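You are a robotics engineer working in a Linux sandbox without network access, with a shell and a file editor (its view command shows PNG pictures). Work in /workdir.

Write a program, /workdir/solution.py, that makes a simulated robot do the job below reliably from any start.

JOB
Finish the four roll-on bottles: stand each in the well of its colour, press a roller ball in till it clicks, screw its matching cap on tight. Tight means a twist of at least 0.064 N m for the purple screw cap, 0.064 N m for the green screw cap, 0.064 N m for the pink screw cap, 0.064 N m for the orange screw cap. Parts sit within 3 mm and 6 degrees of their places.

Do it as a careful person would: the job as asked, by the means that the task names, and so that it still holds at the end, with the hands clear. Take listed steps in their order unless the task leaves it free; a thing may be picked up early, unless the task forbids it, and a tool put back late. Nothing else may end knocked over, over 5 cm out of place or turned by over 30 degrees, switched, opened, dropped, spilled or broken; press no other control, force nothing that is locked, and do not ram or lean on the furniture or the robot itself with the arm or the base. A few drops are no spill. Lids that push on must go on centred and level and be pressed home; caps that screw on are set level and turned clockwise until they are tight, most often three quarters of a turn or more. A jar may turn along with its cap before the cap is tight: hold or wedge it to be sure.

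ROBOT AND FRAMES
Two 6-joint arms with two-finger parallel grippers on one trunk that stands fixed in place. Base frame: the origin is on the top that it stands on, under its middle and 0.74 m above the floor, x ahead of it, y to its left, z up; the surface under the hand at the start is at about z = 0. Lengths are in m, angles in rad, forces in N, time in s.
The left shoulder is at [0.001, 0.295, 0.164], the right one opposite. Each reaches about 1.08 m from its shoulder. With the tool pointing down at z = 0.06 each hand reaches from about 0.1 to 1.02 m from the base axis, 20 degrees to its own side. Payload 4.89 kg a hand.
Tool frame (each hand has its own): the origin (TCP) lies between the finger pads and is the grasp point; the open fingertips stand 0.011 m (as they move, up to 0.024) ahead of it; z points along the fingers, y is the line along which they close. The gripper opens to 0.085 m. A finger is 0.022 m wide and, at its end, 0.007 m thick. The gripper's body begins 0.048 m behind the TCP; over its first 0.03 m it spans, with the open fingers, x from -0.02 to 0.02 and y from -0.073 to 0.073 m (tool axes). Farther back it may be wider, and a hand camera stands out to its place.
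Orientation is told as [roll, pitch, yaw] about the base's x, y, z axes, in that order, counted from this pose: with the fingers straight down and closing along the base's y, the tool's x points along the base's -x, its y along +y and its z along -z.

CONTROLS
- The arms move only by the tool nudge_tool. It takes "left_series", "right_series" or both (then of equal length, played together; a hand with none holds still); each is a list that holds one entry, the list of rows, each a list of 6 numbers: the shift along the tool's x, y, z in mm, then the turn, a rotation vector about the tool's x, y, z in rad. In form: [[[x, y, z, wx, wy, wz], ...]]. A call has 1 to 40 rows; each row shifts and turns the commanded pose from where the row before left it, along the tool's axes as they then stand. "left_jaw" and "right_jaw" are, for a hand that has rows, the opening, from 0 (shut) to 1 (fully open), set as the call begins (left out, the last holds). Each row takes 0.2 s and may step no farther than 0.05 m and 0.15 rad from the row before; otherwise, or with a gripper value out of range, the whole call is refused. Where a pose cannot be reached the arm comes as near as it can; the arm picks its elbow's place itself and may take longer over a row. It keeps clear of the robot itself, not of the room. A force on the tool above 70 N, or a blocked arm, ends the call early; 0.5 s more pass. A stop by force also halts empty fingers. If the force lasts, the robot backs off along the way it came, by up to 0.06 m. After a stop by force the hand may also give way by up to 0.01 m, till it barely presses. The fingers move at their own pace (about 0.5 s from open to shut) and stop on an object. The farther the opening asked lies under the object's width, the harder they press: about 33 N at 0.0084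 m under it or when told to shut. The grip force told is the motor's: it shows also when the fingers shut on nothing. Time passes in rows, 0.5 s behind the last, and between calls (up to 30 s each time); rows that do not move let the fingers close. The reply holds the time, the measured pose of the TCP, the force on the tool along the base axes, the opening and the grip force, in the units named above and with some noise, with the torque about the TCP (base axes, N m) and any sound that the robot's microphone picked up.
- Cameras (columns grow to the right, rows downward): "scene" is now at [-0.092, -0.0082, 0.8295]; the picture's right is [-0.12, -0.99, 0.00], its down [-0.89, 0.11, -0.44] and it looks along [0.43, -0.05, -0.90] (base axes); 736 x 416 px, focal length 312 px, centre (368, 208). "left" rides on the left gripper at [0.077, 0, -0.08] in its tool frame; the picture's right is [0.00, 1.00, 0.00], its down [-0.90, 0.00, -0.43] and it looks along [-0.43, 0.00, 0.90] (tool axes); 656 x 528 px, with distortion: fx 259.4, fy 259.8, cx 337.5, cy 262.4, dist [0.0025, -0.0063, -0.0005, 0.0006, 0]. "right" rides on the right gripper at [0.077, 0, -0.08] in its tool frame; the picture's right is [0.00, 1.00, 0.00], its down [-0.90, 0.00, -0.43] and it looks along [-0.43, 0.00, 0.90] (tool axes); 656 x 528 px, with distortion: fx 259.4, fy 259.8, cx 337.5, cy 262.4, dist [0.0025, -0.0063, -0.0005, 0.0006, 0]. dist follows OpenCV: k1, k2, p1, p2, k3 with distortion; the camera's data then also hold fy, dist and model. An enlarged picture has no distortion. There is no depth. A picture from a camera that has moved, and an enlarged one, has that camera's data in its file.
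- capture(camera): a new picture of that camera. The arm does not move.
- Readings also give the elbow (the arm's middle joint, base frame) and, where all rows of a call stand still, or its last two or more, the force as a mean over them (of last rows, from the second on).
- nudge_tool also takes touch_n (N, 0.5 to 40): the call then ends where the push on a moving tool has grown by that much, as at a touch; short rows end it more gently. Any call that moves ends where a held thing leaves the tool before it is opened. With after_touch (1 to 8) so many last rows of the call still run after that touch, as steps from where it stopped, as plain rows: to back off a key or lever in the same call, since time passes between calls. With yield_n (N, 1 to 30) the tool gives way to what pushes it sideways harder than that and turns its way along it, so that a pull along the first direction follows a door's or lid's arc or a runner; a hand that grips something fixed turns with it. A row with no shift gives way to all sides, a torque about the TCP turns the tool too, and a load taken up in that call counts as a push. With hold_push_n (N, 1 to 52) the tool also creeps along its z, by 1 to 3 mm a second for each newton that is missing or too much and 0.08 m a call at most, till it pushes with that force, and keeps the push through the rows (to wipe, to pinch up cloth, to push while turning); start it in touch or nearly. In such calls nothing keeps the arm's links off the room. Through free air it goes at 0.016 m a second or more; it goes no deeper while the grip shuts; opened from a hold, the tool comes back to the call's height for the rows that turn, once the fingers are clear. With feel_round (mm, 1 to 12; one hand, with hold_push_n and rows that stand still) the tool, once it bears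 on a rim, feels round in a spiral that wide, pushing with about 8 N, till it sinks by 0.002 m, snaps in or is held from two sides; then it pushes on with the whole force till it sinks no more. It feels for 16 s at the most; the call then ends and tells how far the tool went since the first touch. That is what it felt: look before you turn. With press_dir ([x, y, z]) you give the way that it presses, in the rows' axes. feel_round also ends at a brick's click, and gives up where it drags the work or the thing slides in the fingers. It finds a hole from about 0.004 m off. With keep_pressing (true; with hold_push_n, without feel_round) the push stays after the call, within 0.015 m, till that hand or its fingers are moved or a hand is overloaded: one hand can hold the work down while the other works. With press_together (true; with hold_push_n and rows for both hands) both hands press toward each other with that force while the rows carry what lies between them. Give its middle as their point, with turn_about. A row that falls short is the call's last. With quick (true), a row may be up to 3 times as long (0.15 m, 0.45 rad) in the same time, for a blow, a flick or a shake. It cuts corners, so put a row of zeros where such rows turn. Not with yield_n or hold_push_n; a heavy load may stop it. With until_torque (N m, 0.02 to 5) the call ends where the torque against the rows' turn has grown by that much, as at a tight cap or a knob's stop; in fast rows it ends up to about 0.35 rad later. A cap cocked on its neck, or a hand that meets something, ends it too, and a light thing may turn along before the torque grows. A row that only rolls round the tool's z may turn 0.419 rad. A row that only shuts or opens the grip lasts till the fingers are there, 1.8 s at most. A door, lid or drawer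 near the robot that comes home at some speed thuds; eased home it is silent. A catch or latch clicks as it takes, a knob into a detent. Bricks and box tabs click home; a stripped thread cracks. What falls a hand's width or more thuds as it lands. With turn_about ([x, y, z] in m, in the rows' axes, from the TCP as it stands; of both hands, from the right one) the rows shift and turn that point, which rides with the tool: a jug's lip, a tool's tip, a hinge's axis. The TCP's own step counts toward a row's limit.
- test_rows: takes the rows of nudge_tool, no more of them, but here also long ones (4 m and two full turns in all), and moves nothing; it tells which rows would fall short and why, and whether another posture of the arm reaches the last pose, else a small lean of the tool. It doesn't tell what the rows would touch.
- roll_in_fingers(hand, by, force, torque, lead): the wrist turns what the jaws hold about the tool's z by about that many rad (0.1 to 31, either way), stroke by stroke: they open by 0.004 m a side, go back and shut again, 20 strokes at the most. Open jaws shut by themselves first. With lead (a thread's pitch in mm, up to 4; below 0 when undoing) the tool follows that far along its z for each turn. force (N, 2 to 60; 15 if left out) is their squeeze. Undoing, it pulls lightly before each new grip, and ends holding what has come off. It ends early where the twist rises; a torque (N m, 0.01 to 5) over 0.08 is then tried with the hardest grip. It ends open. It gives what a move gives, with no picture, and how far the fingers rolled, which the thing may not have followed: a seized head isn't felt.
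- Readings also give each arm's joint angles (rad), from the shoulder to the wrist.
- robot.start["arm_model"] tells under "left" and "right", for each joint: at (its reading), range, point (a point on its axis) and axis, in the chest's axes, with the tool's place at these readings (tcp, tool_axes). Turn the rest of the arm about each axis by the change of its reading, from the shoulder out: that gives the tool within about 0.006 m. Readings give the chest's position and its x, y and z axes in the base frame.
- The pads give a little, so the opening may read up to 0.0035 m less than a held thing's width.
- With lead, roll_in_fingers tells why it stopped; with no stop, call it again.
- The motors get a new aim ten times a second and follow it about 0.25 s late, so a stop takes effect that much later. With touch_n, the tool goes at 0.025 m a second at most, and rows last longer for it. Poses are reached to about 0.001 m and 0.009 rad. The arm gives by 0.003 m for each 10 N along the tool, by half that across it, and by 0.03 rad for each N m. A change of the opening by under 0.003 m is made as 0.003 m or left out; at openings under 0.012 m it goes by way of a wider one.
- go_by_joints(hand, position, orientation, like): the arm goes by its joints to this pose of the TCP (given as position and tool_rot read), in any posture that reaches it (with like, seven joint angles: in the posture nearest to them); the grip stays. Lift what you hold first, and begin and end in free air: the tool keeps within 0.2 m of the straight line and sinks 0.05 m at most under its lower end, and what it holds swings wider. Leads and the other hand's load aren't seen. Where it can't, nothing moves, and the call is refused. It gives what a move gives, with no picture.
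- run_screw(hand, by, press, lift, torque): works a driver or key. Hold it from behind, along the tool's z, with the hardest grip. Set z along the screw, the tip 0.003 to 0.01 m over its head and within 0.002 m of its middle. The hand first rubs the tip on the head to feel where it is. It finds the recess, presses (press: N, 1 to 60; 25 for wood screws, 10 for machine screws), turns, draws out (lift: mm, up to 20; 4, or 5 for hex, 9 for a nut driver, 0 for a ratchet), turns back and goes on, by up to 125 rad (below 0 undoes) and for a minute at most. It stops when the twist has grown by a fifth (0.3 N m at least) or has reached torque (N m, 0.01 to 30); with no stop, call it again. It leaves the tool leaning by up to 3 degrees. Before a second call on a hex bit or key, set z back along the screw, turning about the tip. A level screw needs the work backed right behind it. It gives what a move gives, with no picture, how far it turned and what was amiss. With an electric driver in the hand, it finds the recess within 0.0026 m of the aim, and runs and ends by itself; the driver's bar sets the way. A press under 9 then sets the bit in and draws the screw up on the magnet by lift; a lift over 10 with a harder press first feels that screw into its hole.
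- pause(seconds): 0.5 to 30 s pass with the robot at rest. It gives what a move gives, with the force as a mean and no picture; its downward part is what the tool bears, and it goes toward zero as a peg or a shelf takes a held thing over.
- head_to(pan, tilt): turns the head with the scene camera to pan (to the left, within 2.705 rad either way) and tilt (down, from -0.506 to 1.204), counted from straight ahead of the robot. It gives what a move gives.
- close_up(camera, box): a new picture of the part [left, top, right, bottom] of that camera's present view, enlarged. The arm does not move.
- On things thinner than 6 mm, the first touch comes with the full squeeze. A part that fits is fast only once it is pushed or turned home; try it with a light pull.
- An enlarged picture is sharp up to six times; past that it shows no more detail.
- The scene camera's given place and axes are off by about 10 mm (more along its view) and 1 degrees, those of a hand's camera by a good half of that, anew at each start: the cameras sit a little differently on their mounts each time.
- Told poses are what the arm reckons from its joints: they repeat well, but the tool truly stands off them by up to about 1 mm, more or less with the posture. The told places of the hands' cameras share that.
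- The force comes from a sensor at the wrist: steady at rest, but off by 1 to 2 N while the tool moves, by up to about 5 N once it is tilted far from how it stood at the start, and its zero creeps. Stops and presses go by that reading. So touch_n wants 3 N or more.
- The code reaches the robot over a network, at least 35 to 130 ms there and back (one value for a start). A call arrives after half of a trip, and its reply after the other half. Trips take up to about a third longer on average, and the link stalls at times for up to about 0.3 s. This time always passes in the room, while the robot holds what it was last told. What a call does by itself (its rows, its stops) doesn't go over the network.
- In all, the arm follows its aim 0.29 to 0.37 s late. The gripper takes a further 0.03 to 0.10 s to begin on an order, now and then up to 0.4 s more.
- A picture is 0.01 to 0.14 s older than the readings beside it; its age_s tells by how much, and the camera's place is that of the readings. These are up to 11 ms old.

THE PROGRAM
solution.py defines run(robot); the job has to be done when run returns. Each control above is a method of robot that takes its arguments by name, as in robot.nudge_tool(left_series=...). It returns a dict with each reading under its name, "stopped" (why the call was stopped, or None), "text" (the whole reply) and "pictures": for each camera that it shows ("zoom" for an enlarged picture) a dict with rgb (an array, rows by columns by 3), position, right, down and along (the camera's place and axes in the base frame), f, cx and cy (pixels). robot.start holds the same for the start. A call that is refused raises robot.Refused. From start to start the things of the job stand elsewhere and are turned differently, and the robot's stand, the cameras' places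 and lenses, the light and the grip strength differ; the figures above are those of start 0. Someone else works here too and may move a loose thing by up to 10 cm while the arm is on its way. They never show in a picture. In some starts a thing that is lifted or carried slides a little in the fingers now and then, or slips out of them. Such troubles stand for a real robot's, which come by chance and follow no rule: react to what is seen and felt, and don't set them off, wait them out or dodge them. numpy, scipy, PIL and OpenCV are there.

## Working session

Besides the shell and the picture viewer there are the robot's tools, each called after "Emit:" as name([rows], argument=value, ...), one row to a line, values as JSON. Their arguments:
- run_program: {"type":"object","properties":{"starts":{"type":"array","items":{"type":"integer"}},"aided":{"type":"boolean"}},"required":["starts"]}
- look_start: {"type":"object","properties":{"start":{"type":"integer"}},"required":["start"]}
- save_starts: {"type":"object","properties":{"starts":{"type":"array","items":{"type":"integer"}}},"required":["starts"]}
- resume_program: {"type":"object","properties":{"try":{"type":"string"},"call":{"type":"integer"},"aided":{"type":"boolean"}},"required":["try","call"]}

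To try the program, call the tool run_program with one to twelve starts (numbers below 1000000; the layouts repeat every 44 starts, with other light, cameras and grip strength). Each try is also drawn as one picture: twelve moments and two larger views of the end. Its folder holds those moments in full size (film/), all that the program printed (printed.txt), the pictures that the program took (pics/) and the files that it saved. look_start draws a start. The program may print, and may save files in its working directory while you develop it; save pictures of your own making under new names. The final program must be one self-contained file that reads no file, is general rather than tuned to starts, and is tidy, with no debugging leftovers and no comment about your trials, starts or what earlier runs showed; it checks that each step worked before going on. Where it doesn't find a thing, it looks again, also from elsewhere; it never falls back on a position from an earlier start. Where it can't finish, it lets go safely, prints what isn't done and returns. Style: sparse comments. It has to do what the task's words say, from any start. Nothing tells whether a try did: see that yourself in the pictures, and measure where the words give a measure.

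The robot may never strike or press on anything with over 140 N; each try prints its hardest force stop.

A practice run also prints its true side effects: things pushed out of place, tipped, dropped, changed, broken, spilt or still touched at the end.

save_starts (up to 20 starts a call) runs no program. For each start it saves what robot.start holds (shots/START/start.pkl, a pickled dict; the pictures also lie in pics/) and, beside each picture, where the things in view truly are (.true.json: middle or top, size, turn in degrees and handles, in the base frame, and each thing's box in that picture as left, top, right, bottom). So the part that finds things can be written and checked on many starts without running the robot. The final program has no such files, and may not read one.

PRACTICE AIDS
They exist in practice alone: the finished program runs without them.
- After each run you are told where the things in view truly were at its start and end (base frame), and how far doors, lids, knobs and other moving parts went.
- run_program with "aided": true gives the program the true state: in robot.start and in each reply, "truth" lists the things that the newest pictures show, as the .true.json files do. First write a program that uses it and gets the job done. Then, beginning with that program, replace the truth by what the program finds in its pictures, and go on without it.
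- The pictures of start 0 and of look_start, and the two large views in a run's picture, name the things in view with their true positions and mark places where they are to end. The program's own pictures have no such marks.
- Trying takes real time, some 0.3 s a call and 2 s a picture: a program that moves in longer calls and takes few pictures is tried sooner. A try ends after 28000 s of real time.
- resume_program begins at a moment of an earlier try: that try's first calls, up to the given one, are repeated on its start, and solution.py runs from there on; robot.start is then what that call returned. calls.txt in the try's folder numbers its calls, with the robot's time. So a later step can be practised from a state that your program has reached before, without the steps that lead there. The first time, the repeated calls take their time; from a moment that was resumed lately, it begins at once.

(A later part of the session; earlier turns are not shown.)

```bash
cd /workdir; head -95 runs/019_start0/log.txt | cut -c1-230
```

```text
   2.5 #3   view left True [ -0. -28.  48.]
   5.2 #6   view left True [ -0. -28.  48.]
   7.7 #9   view left True [ -0. -28.  48.]
  10.2 #12   view left True [ -0. -28.  48.]
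  10.2 #13 calibrate 4 [293.9 -34.7 -25.6] -75.21 [-5.4 -9.  29.4] [0.4 0.5 0.2] 1.0
  16.4 #17   view right True [  0. -28.  48.]
  18.9 #20   view right True [  0. -28.  48.]
  23.6 #25   view right True [  0. -28.  48.]
  26.1 #28   view right True [  0. -28.  48.]
  26.1 #29 calibrate 4 [294.2 -33.5 -75.3] -75.21 [ -0.3 -31.7  67.4] [ 0.6 -0.2 -0.3] 1.0
  32.0 #33   view left True [ -0. 190.   0.]
  32.0 #34 leaflet 0.93 (array([  2.1,   1.4, -25.6]), np.float64(0.1))
  32.0 #34 search [('bottle', 0), ('bottle', 1), ('bottle', 2), ('bottle', 3), ('cap', 0), ('cap', 1), ('cap', 2), ('cap', 3)]
  34.4 #36   view left True [-250.   -0.    0.]
  34.4 #38   see ('purple cap', 'lying') 0.59 err [-85.7 407.6  10.4] tilt 90
  34.4 #39   see ('purple bottle', 'upright') 0.95 err [ -0.2  -1.6 -26.1] tilt 0
  34.4 #40   see ('green cap', 'lying') 0.56 err [  1.4 123.6  10.4] tilt 90
  34.4 #41   see ('green cap', 'lying') 0.34 err [ -7.7   6.4 -25.6] tilt 90
  34.4 #42   see ('green bottle', 'upright') 0.82 err [  1.   -0.6 -26.1] tilt 0
  34.4 #43   see ('pink cap', 'lying') 0.5 err [-149.1  241.9   10.4] tilt 90
  34.4 #44   see ('pink bottle', 'lying') 0.26 err [ 72.1 -26.2 -13.1] tilt 0
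  34.4 #45   see ('pink bottle', 'upright') 0.87 err [  0.2  -0.6 -26.1] tilt 0
  34.4 #46   see ('pink bottle', 'upright') 0.58 err [230.6 -50.7 -26.1] tilt 0
  34.4 #47   see ('orange cap', 'lying') 0.74 err [  0.3  -0.1 -25.6] tilt 90
  34.4 #48   see ('orange cap', 'lying') 0.24 err [-101.1  -45.1   10.4] tilt 90
  34.4 #49   see ('orange bottle', 'upright') 0.79 err [ -0.   -0.2 -26.1] tilt 0
  40.7 #51   view right True [220.   0.   0.]
  40.7 #53   see ('purple cap', 'lying') 0.76 err [ -0.1   0.3 -75.3] tilt 90
  40.7 #54   see ('purple bottle', 'upright') 0.91 err [  0.   -0.8 -75.8] tilt 0
  40.7 #55   see ('green cap', 'lying') 0.82 err [  0.5  -0.  -75.3] tilt 90
  40.7 #56   see ('pink cap', 'lying') 0.85 err [  0.5  -0.5 -75.3] tilt 90
  40.7 #57   see ('pink cap', 'upright') 0.23 err [-163.3  294.7  -35.8] tilt 90
  40.7 #58   see ('pink bottle', 'lying') 0.19 err [ 686.  -703.6 -110.8] tilt 0
  40.7 #59   see ('pink cap', 'lying') 0.27 err [ 556.5 -414.2  -87.3] tilt 90
  40.7 #60   see ('orange cap', 'upright') 0.41 err [ -3.4  -3.4 -71.8] tilt 90
  40.7 #61   see ('orange bottle', 'lying') 0.08 err [ 627.7 -342.3 -110.8] tilt 0
  40.7 #61 bring_home ('bottle', 0)
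  40.7 #61   plan purple bottle upright seat left cost 0.7 down -1.0 cpu 0.0
  46.7 #64   see ('purple bottle', 'upright') 0.85 err [ -0.1  -1.6 -26.1] tilt 0
  46.7 #66   see ('pink cap', 'lying') 0.34 err [ 56.4 304.3 -25.6] tilt 90
  46.7 #66   plan purple bottle upright seat left cost 0.2 down -1.0 cpu 0.0
  48.7 #68   see ('purple bottle', 'upright') 0.91 err [ -0.6  -1.2 -26.1] tilt 0
  48.7 #70   see ('green cap', 'lying') 0.2 err [ -8.1  90.6 -25.6] tilt 90
  48.7 #71   see ('pink cap', 'lying') 0.3 err [-154.1  216.4  -25.6] tilt 90
  48.7 #72   see ('pink cap', 'lying') 0.81 err [ -0.1  -0.8 -25.6] tilt 90
  48.7 #73   see ('orange cap', 'lying') 0.23 err [ -96.4 -103.3  -25.6] tilt 90
  48.7 #73   plan purple bottle upright seat left cost -1.4 down -1.0 cpu 0.0
  54.9 #75     l 11 {'touch_n': 7} [418.2   6.7  43.3] F [-0.5, -0.5, 0.3] Tz 0.02 w 0.0412 []
  57.6 #77 stand_bottle left
  60.6 #80   held purple bottle shift [-0.7  0.   0.7] deg 0.6 share 1.0 prior err [  0.2  -1.  -25.8] tilt 0 fit err [  0.4  -1.7 -26.5] tilt 0
  64.4 #82     l 18 {'touch_n': 9} [272.7  46.8  72.2] F [-0.3, -0.3, 0.9] Tz 0.01 w 0.0248 ['stopped in row 10 (left hand): the force on the tool changed by as much as was asked; the ']
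  65.7 #83 PRINT purple bottle: it met the rim of its seat
  65.7 #83 empty_hands
  65.7 #83 put_down left shift
  72.7 #87     l 11 {'touch_n': 4} [254.9 172.9  63.2] F [-0.1, 0.2, -0.4] Tz 0.01 w 0.0248 []
  75.4 #89   plan purple bottle upright seat left cost -1.4 down -1.0 cpu 0.0
  76.3 #91   see ('purple bottle', 'upright') 0.84 err [ -0.2  -0.2 -26.1] tilt 0
  76.3 #93   see ('purple bottle', 'lying') 0.47 err [ -16.5 -102.6  -13.1] tilt 0
  76.3 #94   see ('purple cap', 'lying') 0.67 err [ -1.3   1.4 -25.6] tilt 90
  76.3 #95   see ('green bottle', 'lying') 0.49 err [  90.3 -216.3  -13.1] tilt 0
  76.3 #96   see ('green cap', 'lying') 0.85 err [ -0.5   0.1 -25.6] tilt 90
  76.3 #97   see ('pink bottle', 'lying') 0.48 err [ 73.1 -76.  -13.1] tilt 0
  76.3 #98   see ('pink bottle', 'lying') 0.31 err [ 20.1  -3.5 -13.1] tilt 0
  76.3 #99   see ('pink cap', 'lying') 0.28 err [ -81.9 -100.2  -37.6] tilt 90
  76.3 #100   see ('orange bottle', 'lying') 0.48 err [ 112.  -256.7  -49.1] tilt 0
  76.3 #101   see ('orange cap', 'lying') 0.22 err [345.1 409.  -37.6] tilt 90
  76.3 #101   plan purple bottle upright seat left cost 0.1 down -1.0 cpu 0.0
  81.1 #103   see ('purple bottle', 'upright') 0.88 err [ -0.2  -0.2 -26.1] tilt 0
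  81.1 #105   see ('purple bottle', 'lying') 0.48 err [ -16.7 -101.4  -13.1] tilt 0
  81.1 #106   see ('purple cap', 'upright') 0.2 err [-17.   64.5 -22.1] tilt 90
  81.1 #107   see ('green bottle', 'lying') 0.44 err [  89.8 -213.8  -13.1] tilt 0
  81.1 #108   see ('pink bottle', 'lying') 0.45 err [ 72.9 -74.9 -13.1] tilt 0
  81.1 #109   see ('pink cap', 'lying') 0.36 err [-199.7  366.6   10.4] tilt 90
  81.1 #110   see ('orange bottle', 'lying') 0.51 err [ 111.4 -255.4  -49.1] tilt 0
  81.1 #110   plan purple bottle upright seat left cost -1.4 down -1.0 cpu 0.0
  87.5 #112     l 11 {'touch_n': 7} [255.1 172.6  43.4] F [-0.5, 0.2, 0.4] Tz 0.02 w 0.042 []
  90.8 #114 stand_bottle left
  93.6 #117   held purple bottle shift [-1.9  0.   2. ] deg 1.3 share 0.86 prior err [ -0.2  -0.5 -26. ] tilt 0 fit err [  0.3  -2.4 -28. ] tilt 0
  97.9 #119     l 18 {'touch_n': 9} [272.7  47.9  72.4] F [-0.3, 0.4, 0.6] Tz 0.03 w 0.0248 ['stopped in row 12 (left hand): the force on the tool changed by as much as was asked; the ']
  99.4 #120 PRINT purple bottle: it met the rim of its seat
  99.4 #120 empty_hands
  99.4 #120 put_down left shift
 106.2 #124     l 10 {'touch_n': 4} [253.5 174.1  65.2] F [-0.3, 0.2, -0.2] Tz 0.02 w 0.0248 []
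 108.9 #126   plan purple bottle upright seat left cost -1.4 down -1.0 cpu 0.0
 110.5 #128   see ('purple bottle', 'lying') 0.92 err [  0.8  -0.3 -26.1] tilt 90
 110.5 #130   see ('purple cap', 'lying') 0.58 err [  8.2 -35.7 -37.6] tilt 90
 110.5 #131   see ('purple bottle', 'lying') 0.48 err [-55.1 -80.4   9.9] tilt 90
 110.5 #132   see ('green bottle', 'lying') 0.5 err [  90.8 -216.2  -13.1] tilt 0
 110.5 #133   see ('pink bottle', 'lying') 0.52 err [ 73.5 -75.9 -13.1] tilt 0
 110.5 #134   see ('pink cap', 'lying') 0.28 err [-196.8  358.2   10.4] tilt 90
 110.5 #135   see ('orange bottle', 'lying') 0.49 err [  92.8 -181.1  -13.1] tilt 0
 110.5 #136   see ('orange cap', 'lying') 0.18 err [358.4 412.4 -37.6] tilt 90
 110.5 #136   plan purple bottle lying tip left cost 0.5 down -0.71 cpu 0.1
 116.1 #139   see ('purple cap', 'lying') 0.75 err [-48.  526.  -25.6] tilt 90
 116.1 #141   see ('purple cap', 'lying') 0.43 err [-77.2 420.9  10.4] tilt 90
```

```bash
cd /workdir; wc -l src/*.py dev/*.py; cat src/a_head.py src/b_plan.py
```

```text
   120 src/a_head.py
   373 src/b_plan.py
   345 src/c_vision.py
   134 src/d_move.py
   183 src/e_look.py
   319 src/f_job.py
    90 dev/base.py
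    16 dev/c1.py
    64 dev/c2.py
  1476 dev/clean.py
    68 dev/collect.py
    21 dev/e1.py
    22 dev/e2.py
    39 dev/e3.py
    30 dev/e4.py
    26 dev/e5.py
    14 dev/e6.py
    38 dev/e7.py
    15 dev/e8.py
    14 dev/e9.py
    16 dev/g1.py
     9 dev/g2.py
    36 dev/g3.py
    25 dev/hs.py
    15 dev/k1.py
    37 dev/kin.py
    26 dev/lay2.py
    40 dev/layouts.py
    12 dev/mont.py
    38 dev/p1.py
    15 dev/p2.py
    22 dev/room.py
    19 dev/show.py
    41 dev/v1.py
    23 dev/v2.py
    18 dev/v3.py
    75 dev/wrap.py
  3874 total
"""Finish four roll-on bottles: stand each in its well, click a roller ball in, screw its cap on."""
from dataclasses import dataclass, replace
from functools import cached_property
from itertools import product

import cv2
import numpy as np
from scipy.optimize import least_squares
from scipy.spatial.transform import Rotation

MM = 0.001
UP = np.array([0.0, 0.0, 1.0])
SIDE = {"left": 1, "right": -1}
OTHER = {"left": "right", "right": "left"}
COLOURS = ("purple", "green", "pink", "orange")

# The workplace in the block's frame: x along the wells, y toward the leaflet, z up from the table.
BOARD_TOP, RACK_TOP, BLOCK_TOP, WELL_FLOOR = 0.012, 0.028, 0.048, 0.024
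WELL_X = (np.arange(4) - 1.5) * 0.056
LABEL_Y = -0.028
LEAFLET_SLOPE = np.radians(63)
SOCKETS = np.array([[0.1675 + 0.045 * k, 0.09, 0.031] for k in range(4)])
HALF = {"bottle": np.array([12.5, 12.5, 35.5]) * MM, "cap": np.array([12, 12, 15.5]) * MM,
        "ball": np.array([8, 8, 12]) * MM}
GRIP_WIDTH = {"bottle": 0.025, "cap": 0.024, "ball": 0.014}


class Trouble(Exception):
    """A step did not work out; the caller may look again and retry."""


class NoWay(Trouble):
    """No clear path leads to a pose."""


class Missing(Trouble):
    """Trying again at once would not help."""


def unit(v):
    return v / np.linalg.norm(v, axis=-1, keepdims=True)


def wrap(angle):
    return (angle + np.pi) % (2 * np.pi) - np.pi


def turn(axis, angle):
    return Rotation.from_rotvec(np.multiply.outer(angle, np.eye(3)["xyz".index(axis)])).as_matrix()


def tool_rotation(yaw, tilt=0.0):
    return turn("z", yaw) @ turn("y", tilt) @ np.diag([-1.0, 1.0, -1.0])


@dataclass
class Pose:
    p: np.ndarray
    R: np.ndarray

    def __matmul__(self, other):
        return Pose(self.p + self.R @ other.p, self.R @ other.R)

    def inverse(self):
        return Pose(-self.R.T @ self.p, self.R.T)

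    def to_world(self, points):
        return np.asarray(points) @ self.R.T + self.p

    def to_local(self, points):
        return (np.asarray(points) - self.p) @ self.R

    def moved(self, shift):
        return Pose(self.p + shift, self.R)

    def backed(self, distance):
        return self.moved(-distance * self.R[:, 2])

    @property
    def yaw(self):
        return np.arctan2(self.R[1, 0], self.R[0, 0])


def flat_pose(x, y, z, yaw):
    return Pose(np.array([x, y, z], float), turn("z", yaw))


def lying_pose(x, y, z, heading):
    return Pose(np.array([x, y, z], float), turn("z", heading) @ turn("y", np.pi / 2))


def apart(a, b):
    return np.linalg.norm(a.p - b.p), Rotation.from_matrix(a.R.T @ b.R).magnitude()


@dataclass
class Thing:
    """The pose is at its middle, with z toward the bottle's neck, the cap's top or the ball."""
    kind: str
    index: int
    pose: Pose
    ends_known: bool = True

    @property
    def key(self):
        return self.kind, self.index

    @property
    def name(self):
        return "roller ball" if self.kind == "ball" else f"{COLOURS[self.index]} {self.kind}"

    @property
    def shade(self):
        return "white" if self.kind == "ball" else COLOURS[self.index]

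    @property
    def attitude(self):
        up = self.pose.R[2, 2]
        return "upright" if up > 0.7 else "inverted" if up < -0.7 else "lying"


# ---------------------------------------------------------------- arms and obstacles

JOINT_LOW = np.array([-2.9, -1.6, 0.3, -1.1, 0.35, -2.98])
JOINT_HIGH = np.array([2.9, 1.9, 2.8, 4.7, 2.8, 2.98])
WRIST_TO_TCP = 0.242


def arm_base(hand):
    return np.array([0.06, 0.42 * SIDE[hand], 0.164])


def arm_plane(hand, heading):
    c, s, zero = np.cos(heading), np.sin(heading), np.zeros_like(heading)
    return np.stack([c, s, zero], -1), SIDE[hand] * np.stack([s, -c, zero], -1)


def forward(hand, q):
    """Tool positions, tool rotations and link capsules (end, end, radius) for joint angles q."""
    ahead, across = arm_plane(hand, -SIDE[hand] * q[..., 0])
    lift, bend, flex, tilt, spin = (q[..., i, None] for i in range(1, 6))
    shoulder = arm_base(hand) + 0.138 * across
    elbow = shoulder + 0.425 * (np.sin(lift) * ahead + np.cos(lift) * UP)
    fore = elbow - 0.131 * across
    wrist1 = fore + 0.392 * (np.sin(lift + bend) * ahead + np.cos(lift + bend) * UP)
    dip = lift + bend - flex
    link = np.cos(dip) * ahead - np.sin(dip) * UP
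    wrist2 = wrist1 + 0.127 * across
    wrist3 = wrist2 + 0.1 * link
    z = np.cos(tilt) * across - np.sin(tilt) * (np.sin(dip) * ahead + np.cos(dip) * UP)
    x = -np.cos(spin) * link + SIDE[hand] * np.sin(spin) * np.cross(z, link)
    links = [(shoulder - 0.1 * across, shoulder + 0.02 * across, 0.062), (shoulder, elbow, 0.054),
             (elbow + 0.02 * across, fore + 0.01 * across, 0.06), (fore, wrist1, 0.043),
             (wrist1 - 0.02 * across, wrist2, 0.044), (wrist2 - 0.025 * link, wrist3, 0.044),
             (wrist3 - 0.025 * z, wrist3 + 0.1 * z, 0.044)]
    return wrist3 + WRIST_TO_TCP * z, np.stack([x, np.cross(z, x), z], -1), links


def inverse(hand, p, R):
    """Joint angles of the elbow-up posture; NaN where the pose is out of reach."""
    z = R[..., 2]
    w = p - WRIST_TO_TCP * z - arm_base(hand)
    with np.errstate(invalid="ignore"):
        reach = np.sqrt(w[..., 0] ** 2 + w[..., 1] ** 2 - 0.134 ** 2)
        heading = wrap(np.arctan2(w[..., 1], w[..., 0]) + SIDE[hand] * np.arctan2(0.134, reach))
        ahead, across = arm_plane(hand, heading)
        tilt = np.arccos((z * across).sum(-1))
        dip = np.arctan2(-(z * ahead).sum(-1), -z[..., 2])
        out, high = reach - 0.1 * np.cos(dip), w[..., 2] + 0.1 * np.sin(dip)
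        bend = np.arccos((out ** 2 + high ** 2 - 0.425 ** 2 - 0.392 ** 2) / (2 * 0.425 * 0.392))
        lift = np.arctan2(out, high) - np.arctan2(0.392 * np.sin(bend), 0.425 + 0.392 * np.cos(bend))
        link = np.cos(dip)[..., None] * ahead - np.sin(dip)[..., None] * UP
        spin = np.arctan2(SIDE[hand] * (R[..., 0] * np.cross(z, link)).sum(-1), -(R[..., 0] * link).sum(-1))
    return np.stack([-SIDE[hand] * heading, lift, bend, lift + bend - dip, tilt, spin], -1)


def joints_at(hand, poses):
    return inverse(hand, np.array([pose.p for pose in poses]), np.array([pose.R for pose in poses]))


def fingertip(opening):
    return np.interp(opening, [0.02, 0.035, 0.05, 0.085], [0.0244, 0.0232, 0.0212, 0.011])


def hand_spheres(opening):
    """Rows of x, y, z, radius in the tool frame."""
    gap, tip = opening / 2 / MM, fingertip(opening) / MM
    half = [(x, gap + 3.3, tip - back, 3.5) for x in (-7.5, 0, 7.5) for back in (3.5, 12, 23)]
    half += [(0, gap + 7, tip - back, 7.5) for back in (14, 26, 38)]
    half += [(0, gap + 14, -36, 18), (0, 45, -62, 22), (0, 42, -85, 23), (80, 9, -101, 20)]
    middle = [(0, 0, -70, 24), (0, 0, -112, 42), (-38, 0, -103, 25), (52, 0, -115, 20)]
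    return np.array(half + [(x, -y, z, r) for x, y, z, r in half] + middle) * MM


def thing_spheres(kind, pose):
    radius = HALF[kind][0] * (1.3 if kind == "bottle" else 1.1)
    along = np.linspace(-1, 1, 5) * (HALF[kind][2] - 0.6 * radius)
    return np.c_[pose.p + np.outer(along, pose.R[:, 2]), np.full(5, radius)]


def box(frame, x, y, z, margin=0.0):
    """A rounded box is (pose, half sizes, radius)."""
    span = np.array([x, y, z], float)
    return Pose(frame.to_world(span.mean(1)), frame.R), np.diff(span)[:, 0] / 2, margin


def capsule(a, b, radius):
    a, b = np.array(a, float), np.array(b, float)
    z = unit(b - a)
    x = unit(np.cross(z, [0.31, 0.57, 0.76]))
    return Pose((a + b) / 2, np.c_[x, np.cross(z, x), z]), np.array([0, 0, np.linalg.norm(b - a) / 2]), radius


def thing_box(thing):
    rounding = 0.002 if thing.kind == "bottle" else 0.5 * HALF[thing.kind][0]
    return thing.pose, HALF[thing.kind] - rounding, rounding


def leaflet_box(site, leaflet):
    """leaflet is the middle of the sheet's lower edge; until it is measured, all its usual places count."""
    foot, half = (leaflet, 0.21) if leaflet else (site @ flat_pose(-0.012, 0.162, 0, 0), 0.325)
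    return box(foot @ Pose(np.zeros(3), turn("x", LEAFLET_SLOPE)), (-half, half), (0, 0.297), (-0.05, 0), 0.005)


def fixed_obstacles(site, leaflet):
    base = flat_pose(0, 0, 0, 0)
    return [box(site, (-2, 2), (-2, 2), (-1, 0)),
            box(site, (-0.35, 0.35), (-0.115, 0.155), (-1, BOARD_TOP)),
            box(site, (-0.122, 0.122), (-0.042, 0.042), (-1, BLOCK_TOP)),
            box(site, (0.145, 0.325), (0.0775, 0.1025), (-1, RACK_TOP)),
            box(site, (-2, 2), (0.42, 2), (-1, 2), 0.02),                # back wall
            box(site, (0.655, 2), (-2, 2), (-1, 2), 0.02),               # side wall
            box(site, (0.575, 1), (-1, -0.21), (0.32, 0.36), 0.02),      # towel bar
            box(site, (0.55, 1), (-1, -0.38), (-1, 0.36), 0.02),         # towel
            leaflet_box(site, leaflet),
            capsule([0, 0, -0.05], [0, 0, 0.06], 0.06),                  # the head's pole
            box(base, (-0.09, 0.075), (-0.03, 0.03), (0.085, 0.115), 0.01),
            capsule([0.005, 0, 0.1], [-0.09, 0, 0.8], 0.035),
            capsule([-0.09, -0.04, 0.84], [-0.09, 0.04, 0.84], 0.07)]


def column(hand):
    return capsule(arm_base(hand) - 0.164 * UP, arm_base(hand) + 0.01 * UP, 0.078)


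def arm_obstacles(hand, q):
    p, R, links = forward(hand, q)
    return [capsule(a, b, radius + 0.012) for a, b, radius in links] + [
        box(Pose(p, R), (-0.02, 0.02), (-0.07, 0.07), (-0.1, 0.025), 0.015),
        box(Pose(p, R), (-0.055, 0.1), (-0.04, 0.04), (-0.14, -0.08), 0.015)]


def distances(points, boxes):
    """Signed distance from each point to each rounded box."""
    axes = np.stack([pose.R for pose, _, _ in boxes], -1).astype(np.float32)
    origins = np.stack([pose.p @ pose.R for pose, _, _ in boxes], -1).astype(np.float32)
    halves = np.stack([half for _, half, _ in boxes], -1).astype(np.float32)
    flat = points.reshape(-1, 3).astype(np.float32)
    over = [np.abs(flat @ axes[:, i] - origins[i]) - halves[i] for i in range(3)]
    outside = np.sqrt(sum(np.maximum(o, 0) ** 2 for o in over))
    inside = np.minimum(np.maximum(np.maximum(over[0], over[1]), over[2]), 0)
    radii = np.array([radius for _, _, radius in boxes], np.float32)
    return (outside + inside - radii).reshape(points.shape[:-1] + (len(boxes),))


def segment_distance(points, a, b):
    span = (b - a)[:, None]
    offset = points - a[:, None]
    share = np.clip((offset * span).sum(-1) / (span * span).sum(-1), 0, 1)
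    return np.linalg.norm(offset - share[..., None] * span, axis=-1)


def clearance(hand, q, spheres, obstacles):
    """The least gap that the arm and its hand keep at each posture; -1 outside the joints' range."""
    gaps = np.full(len(q), -1.0)
    valid = np.flatnonzero(((q > JOINT_LOW) & (q < JOINT_HIGH)).all(-1))
    for start in range(0, len(valid), 100):
        part = valid[start:start + 100]
        p, R, links = forward(hand, q[part])
        points, radii = [p[:, None] + spheres[:, :3] @ R.transpose(0, 2, 1)], [spheres[:, 3]]
        for (a, b, radius), count in zip(links[::-1], (4, 3, 4, 9, 4, 8, 2)):
            points.append(a[:, None] + np.linspace(0, 1, count)[:, None] * (b - a)[:, None])
            radii.append(np.full(count, radius))
        points, radii = np.concatenate(points, 1), np.concatenate(radii)
        gap = distances(points, obstacles).min(-1) - radii
        tool, wrist = len(spheres), len(spheres) + 11
        gap[:, :wrist] = np.minimum(gap[:, :wrist], distances(points[:, :wrist], [column(hand)])[..., 0] - radii[:wrist])
        for (a, b, radius), count in zip(links, (wrist, wrist, tool, tool, tool)):
            own = segment_distance(points[:, :count], a, b) - radii[:count] - radius - 0.008
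            gap[:, :count] = np.minimum(gap[:, :count], own)
        gaps[part] = gap.min(-1)
    return gaps


def straight(a, b, step=0.045, swing=0.14):
    """Poses from a (left out) to b."""
    vector = Rotation.from_matrix(a.R.T @ b.R).as_rotvec()
    count = max(1, int(np.ceil(max(np.linalg.norm(b.p - a.p) / step, np.linalg.norm(vector) / swing))))
    return [Pose(a.p + share * (b.p - a.p), a.R @ Rotation.from_rotvec(share * vector).as_matrix())
            for share in np.arange(1, count + 1) / count]


def by_joints(hand, a, b, step=0.045, swing=0.14):
    """Poses along the straight line in joint space from a (left out) to b."""
    share = np.linspace(0, 1, 41)
    p, R, _ = forward(hand, a + share[:, None] * (b - a))
    turns = Rotation.from_matrix(R[:-1].transpose(0, 2, 1) @ R[1:]).magnitude()
    effort = np.r_[0, np.cumsum(np.maximum(np.linalg.norm(np.diff(p, axis=0), axis=1) / step, turns / swing) + 1e-9)]
    share = np.interp(np.linspace(0, effort[-1], int(np.ceil(effort[-1])) + 1)[1:], effort, share)
    p, R, _ = forward(hand, a + share[:, None] * (b - a))
    return [Pose(*pair) for pair in zip(p, R)]


def lowest_point(pose, spheres):
    return (pose.to_world(spheres[:, :3])[:, 2] - spheres[:, 3]).min()


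def plan_route(hand, start, goal, spheres, obstacles, rng):
    """Poses that lead from start to goal clear of everything, or None."""
    ends = clearance(hand, joints_at(hand, [start, goal]), spheres, obstacles)

    def is_clear(route, margin):
        fine = [pose for a, b in zip([start] + route, route) for pose in straight(a, b, 0.016, 0.075)]
        q = joints_at(hand, [start] + fine)
        if not np.abs(np.diff(q, axis=0)).max() < 0.25:
            return False
        needed = np.full(len(fine), margin)
        for end, gap in zip((start, goal), ends):
            away = np.array([np.linalg.norm(pose.p - end.p) + 0.1 * np.abs(pose.R - end.R).max() for pose in fine])
            needed = np.minimum(needed, gap - 0.002 + 0.1 * away)
        return (clearance(hand, q[1:], spheres, obstacles) >= needed).all()

    def raised(pose, floor):
        return pose.moved(max(0.0, floor - lowest_point(pose, spheres)) * UP)

    def through(floor, stops):
        first, last = raised(start, floor), raised(goal, floor)
        q = joints_at(hand, [first] + stops + [last])
        if np.isnan(q).any():
            return None
        middle = [pose for a, b in zip(q, q[1:]) for pose in by_joints(hand, a, b)]
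        if min(lowest_point(pose, spheres) for pose in middle) < min(floor, 0.095) - 0.002:
            return None
        return (straight(start, first) if first.p[2] > start.p[2] else []) + middle + (
            straight(last, goal) if last.p[2] > goal.p[2] else [])

    distance, angle = apart(start, goal)
    if distance < 0.08 and angle < 0.5 and is_clear(straight(start, goal), 0.008):
        return straight(start, goal)
    for floor in (0.1, 0.115, 0.135, 0.17, 0.22, 0.3):
        route = through(floor, [])
        if route and is_clear(route, 0.012):
            return route
    for attempt in range(120):
        stops = []
        for share in ((0.5,), (0.2, 0.8))[attempt % 2]:
            p = start.p + share * (goal.p - start.p) + rng.normal(0, [0.1, 0.1, 0.04])
            p[2] = max(p[2], rng.uniform(0.16, 0.4))
            stops.append(Pose(p, tool_rotation(rng.uniform(-2.2, 2.2), rng.normal(0, 0.25))))
        if clearance(hand, joints_at(hand, stops), spheres, obstacles).min() > 0.02:
            route = through(rng.choice([0.0, 0.1, 0.1, 0.15, 0.22]), stops)
            if route and is_clear(route, 0.012 if attempt < 60 else 0.005):
                return route
    return None


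# ---------------------------------------------------------------- grasps and places

APPROACH = 0.055


@dataclass
class Grasp:
    hand: str
    tool: Pose
    width: float
    opening: float
    cost: float


def grasp_shapes(thing, leans, spins):
    """Tool poses round a thing, with width and cost. The lean is the hand's angle from the thing's z."""
    along = {"bottle": 4, "cap": 1, "ball": 2.6}[thing.kind] * MM
    pinch = thing.pose.p + along * thing.pose.R[:, 2]
    for lean, spin in product(leans, spins):
        R = thing.pose.R @ tool_rotation(spin, lean)
        if R[2, 2] > -0.45 or abs(R[2, 1]) > 0.55:
            continue
        for depth in (3,) if thing.kind == "ball" else (6, 3.5, 1):
            if thing.kind == "cap" and depth < 3 and abs(np.sin(2 * lean)) < 0.8:
                continue
            tool = Pose(pinch + (depth * MM - fingertip(GRIP_WIDTH[thing.kind])) * R[:, 2], R)
            yield tool, GRIP_WIDTH[thing.kind], 0.1 * (6 - depth) + 4 * abs(R[2, 1])


def end_grasp_shapes(cap):
    """A lying cap taken by its two ends, for when its sides cannot be reached."""
    axis = cap.pose.R[:, 2]
    for flip, tilt, shift, depth in product((0, np.pi), np.radians([0, 25, -25]), (0, 5, -5), (6, 2, -1)):
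        R = tool_rotation(np.arctan2(axis[1], axis[0]) + np.pi / 2 + flip, tilt)
        width = 2 * HALF["cap"][2]
        p = cap.pose.p + shift * MM * R[:, 0] + (depth * MM - fingertip(width)) * R[:, 2]
        yield Pose(p, R), width, 1 + 0.15 * (6 - depth) + 0.1 * abs(shift)


def candidate_shapes(thing, purpose):
    """purpose: "seat" (along the axis, for fitting), "tip" (for a quarter turn) or "shift"."""
    count = 4 if thing.kind == "bottle" else 12 if thing.attitude == "lying" else 24
    spins = np.arange(count) * 2 * np.pi / count
    if purpose == "seat":
        return list(grasp_shapes(thing, [0.0], spins))
    if purpose == "tip":
        leans = np.radians([45, -45, 38, -38, 52, -52, 60, -60])
        leans = np.pi - leans if thing.attitude == "inverted" else leans
        return [(tool, width, cost + 2 * abs(-tool.R[2, 2] - 0.707))
                for tool, width, cost in grasp_shapes(thing, leans, spins) if abs(tool.R[2, 1]) < 0.1]
    shapes = list(grasp_shapes(thing, np.radians(np.arange(-180, 180, 15)), spins[::2] if count == 24 else spins))
    if thing.attitude != "lying":
        shapes = [shape for shape in shapes if abs(shape[0].R[2, 1]) < 0.1]
    elif thing.kind == "cap":
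        shapes += end_grasp_shapes(thing)
    return [(tool, width, cost + 4 * (1 + tool.R[2, 2])) for tool, width, cost in shapes]


def stroke_clearance(hand, tools, opening, obstacles, lift=0.06):
    """For each tool pose, the least gap on the way in along z and on the way up."""
    spheres = hand_spheres(opening)
    p, R = np.array([tool.p for tool in tools]), np.array([tool.R for tool in tools])
    q = inverse(hand, p, R)
    gap = clearance(hand, q, spheres, obstacles)
    for back, rise, spare in ((APPROACH, 0, 0.004), (0, lift, 0.004), (0.02, 0, 0), (0, 0.02, 0)):
        ok = np.flatnonzero(gap > 0)
        other = inverse(hand, p[ok] - back * R[ok, :, 2] + rise * UP, R[ok])
        gap[ok] = np.where(np.abs(other - q[ok]).max(-1) < 1, np.minimum(
            gap[ok], clearance(hand, other, spheres, obstacles) - spare), -1)
    return gap, q


def find_grasps(hand, thing, purpose, obstacles):
    shapes = candidate_shapes(thing, purpose)
    found = []
    for spare, penalty in ((0.016, 0), (0.007, 1.0)):
        for width in {width for _, width, _ in shapes}:
            group = [shape for shape in shapes if shape[1] == width]
            gaps, q = stroke_clearance(hand, [tool for tool, _, _ in group], width + spare, obstacles)
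            found += [Grasp(hand, tool, width, width + spare, cost + penalty + 250 * max(0, 0.006 - gap) + strain)
                      for (tool, _, cost), gap, strain in zip(group, gaps, awkwardness(q)) if gap > 0.0015]
        if len(found) > 3:
            break
    return sorted(found, key=lambda grasp: grasp.cost)


def awkwardness(q):
    return 0.15 * np.abs(q[:, 5]) + 4 * np.maximum(np.abs(q[:, 5]) - 2.6, 0) + 4 * np.maximum(q[:, 2] - 2.6, 0)


def free_spots(site, obstacles, near):
    """Roomy places on the board with their costs, the best first."""
    grid = np.array(list(product(np.arange(-0.3, 0.301, 0.03), np.arange(-0.075, 0.11, 0.03), [0.03])))
    points = site.to_world(grid)
    room = distances(points, obstacles[2:]).min(-1)
    cost = 2 * np.linalg.norm(points - near, axis=1) + 40 * np.maximum(0.075 - room, 0)
    cost += 8 * np.maximum(0.24 - points[:, 0], 0)
    chosen = []
    for k in np.argsort(cost):
        if room[k] > 0.035 and all(np.linalg.norm(points[k] - points[j]) > 0.05 for j in chosen):
            chosen.append(k)
    return [(points[k] * [1, 1, 0], cost[k]) for k in chosen[:14]]


def find_rests(grasp, thing, purpose, site, obstacles):
    """Where and how to set a grasped thing down on the board: (cost, tool pose, thing) triples."""
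    held = grasp.tool.inverse() @ thing.pose
    axis = held.R[:, 2]
    attitude = thing.attitude
    if purpose == "tip":
        attitude = "upright" if attitude == "lying" else "lying"
    wanted = {"upright": 1, "lying": 0, "inverted": -1}[attitude]
    tilts = [0.0] if abs(axis[1]) > 0.7 else wrap(np.arange(4) * np.pi / 2 - np.arctan2(-axis[0], -axis[2]))
    tilts = [t for t in tilts if abs(t) < 1.15 and abs((tool_rotation(0, t) @ axis)[2] - wanted) < 0.2]
    height = BOARD_TOP + HALF[thing.kind][0 if attitude == "lying" else 2]
    options = []
    for (spot, cost), yaw, tilt in product(free_spots(site, obstacles, thing.pose.p), np.arange(-6, 6) * np.pi / 6, tilts):
        R = tool_rotation(yaw, tilt)
        options.append((cost, Pose(spot + height * UP - R @ held.p, R)))
    if not options:
        return []
    gaps, q = stroke_clearance(grasp.hand, [tool for _, tool in options], grasp.width + 0.014, obstacles)
    travel = np.abs(q - joints_at(grasp.hand, [grasp.tool])).max(-1)
    rests = [(cost + strain + 0.3 * way + 250 * max(0, 0.005 - gap), tool, replace(thing, pose=tool @ held))
             for (cost, tool), gap, way, strain in zip(options, gaps, travel, awkwardness(q)) if gap > 0.0015]
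    return sorted(rests, key=lambda rest: rest[0])
```

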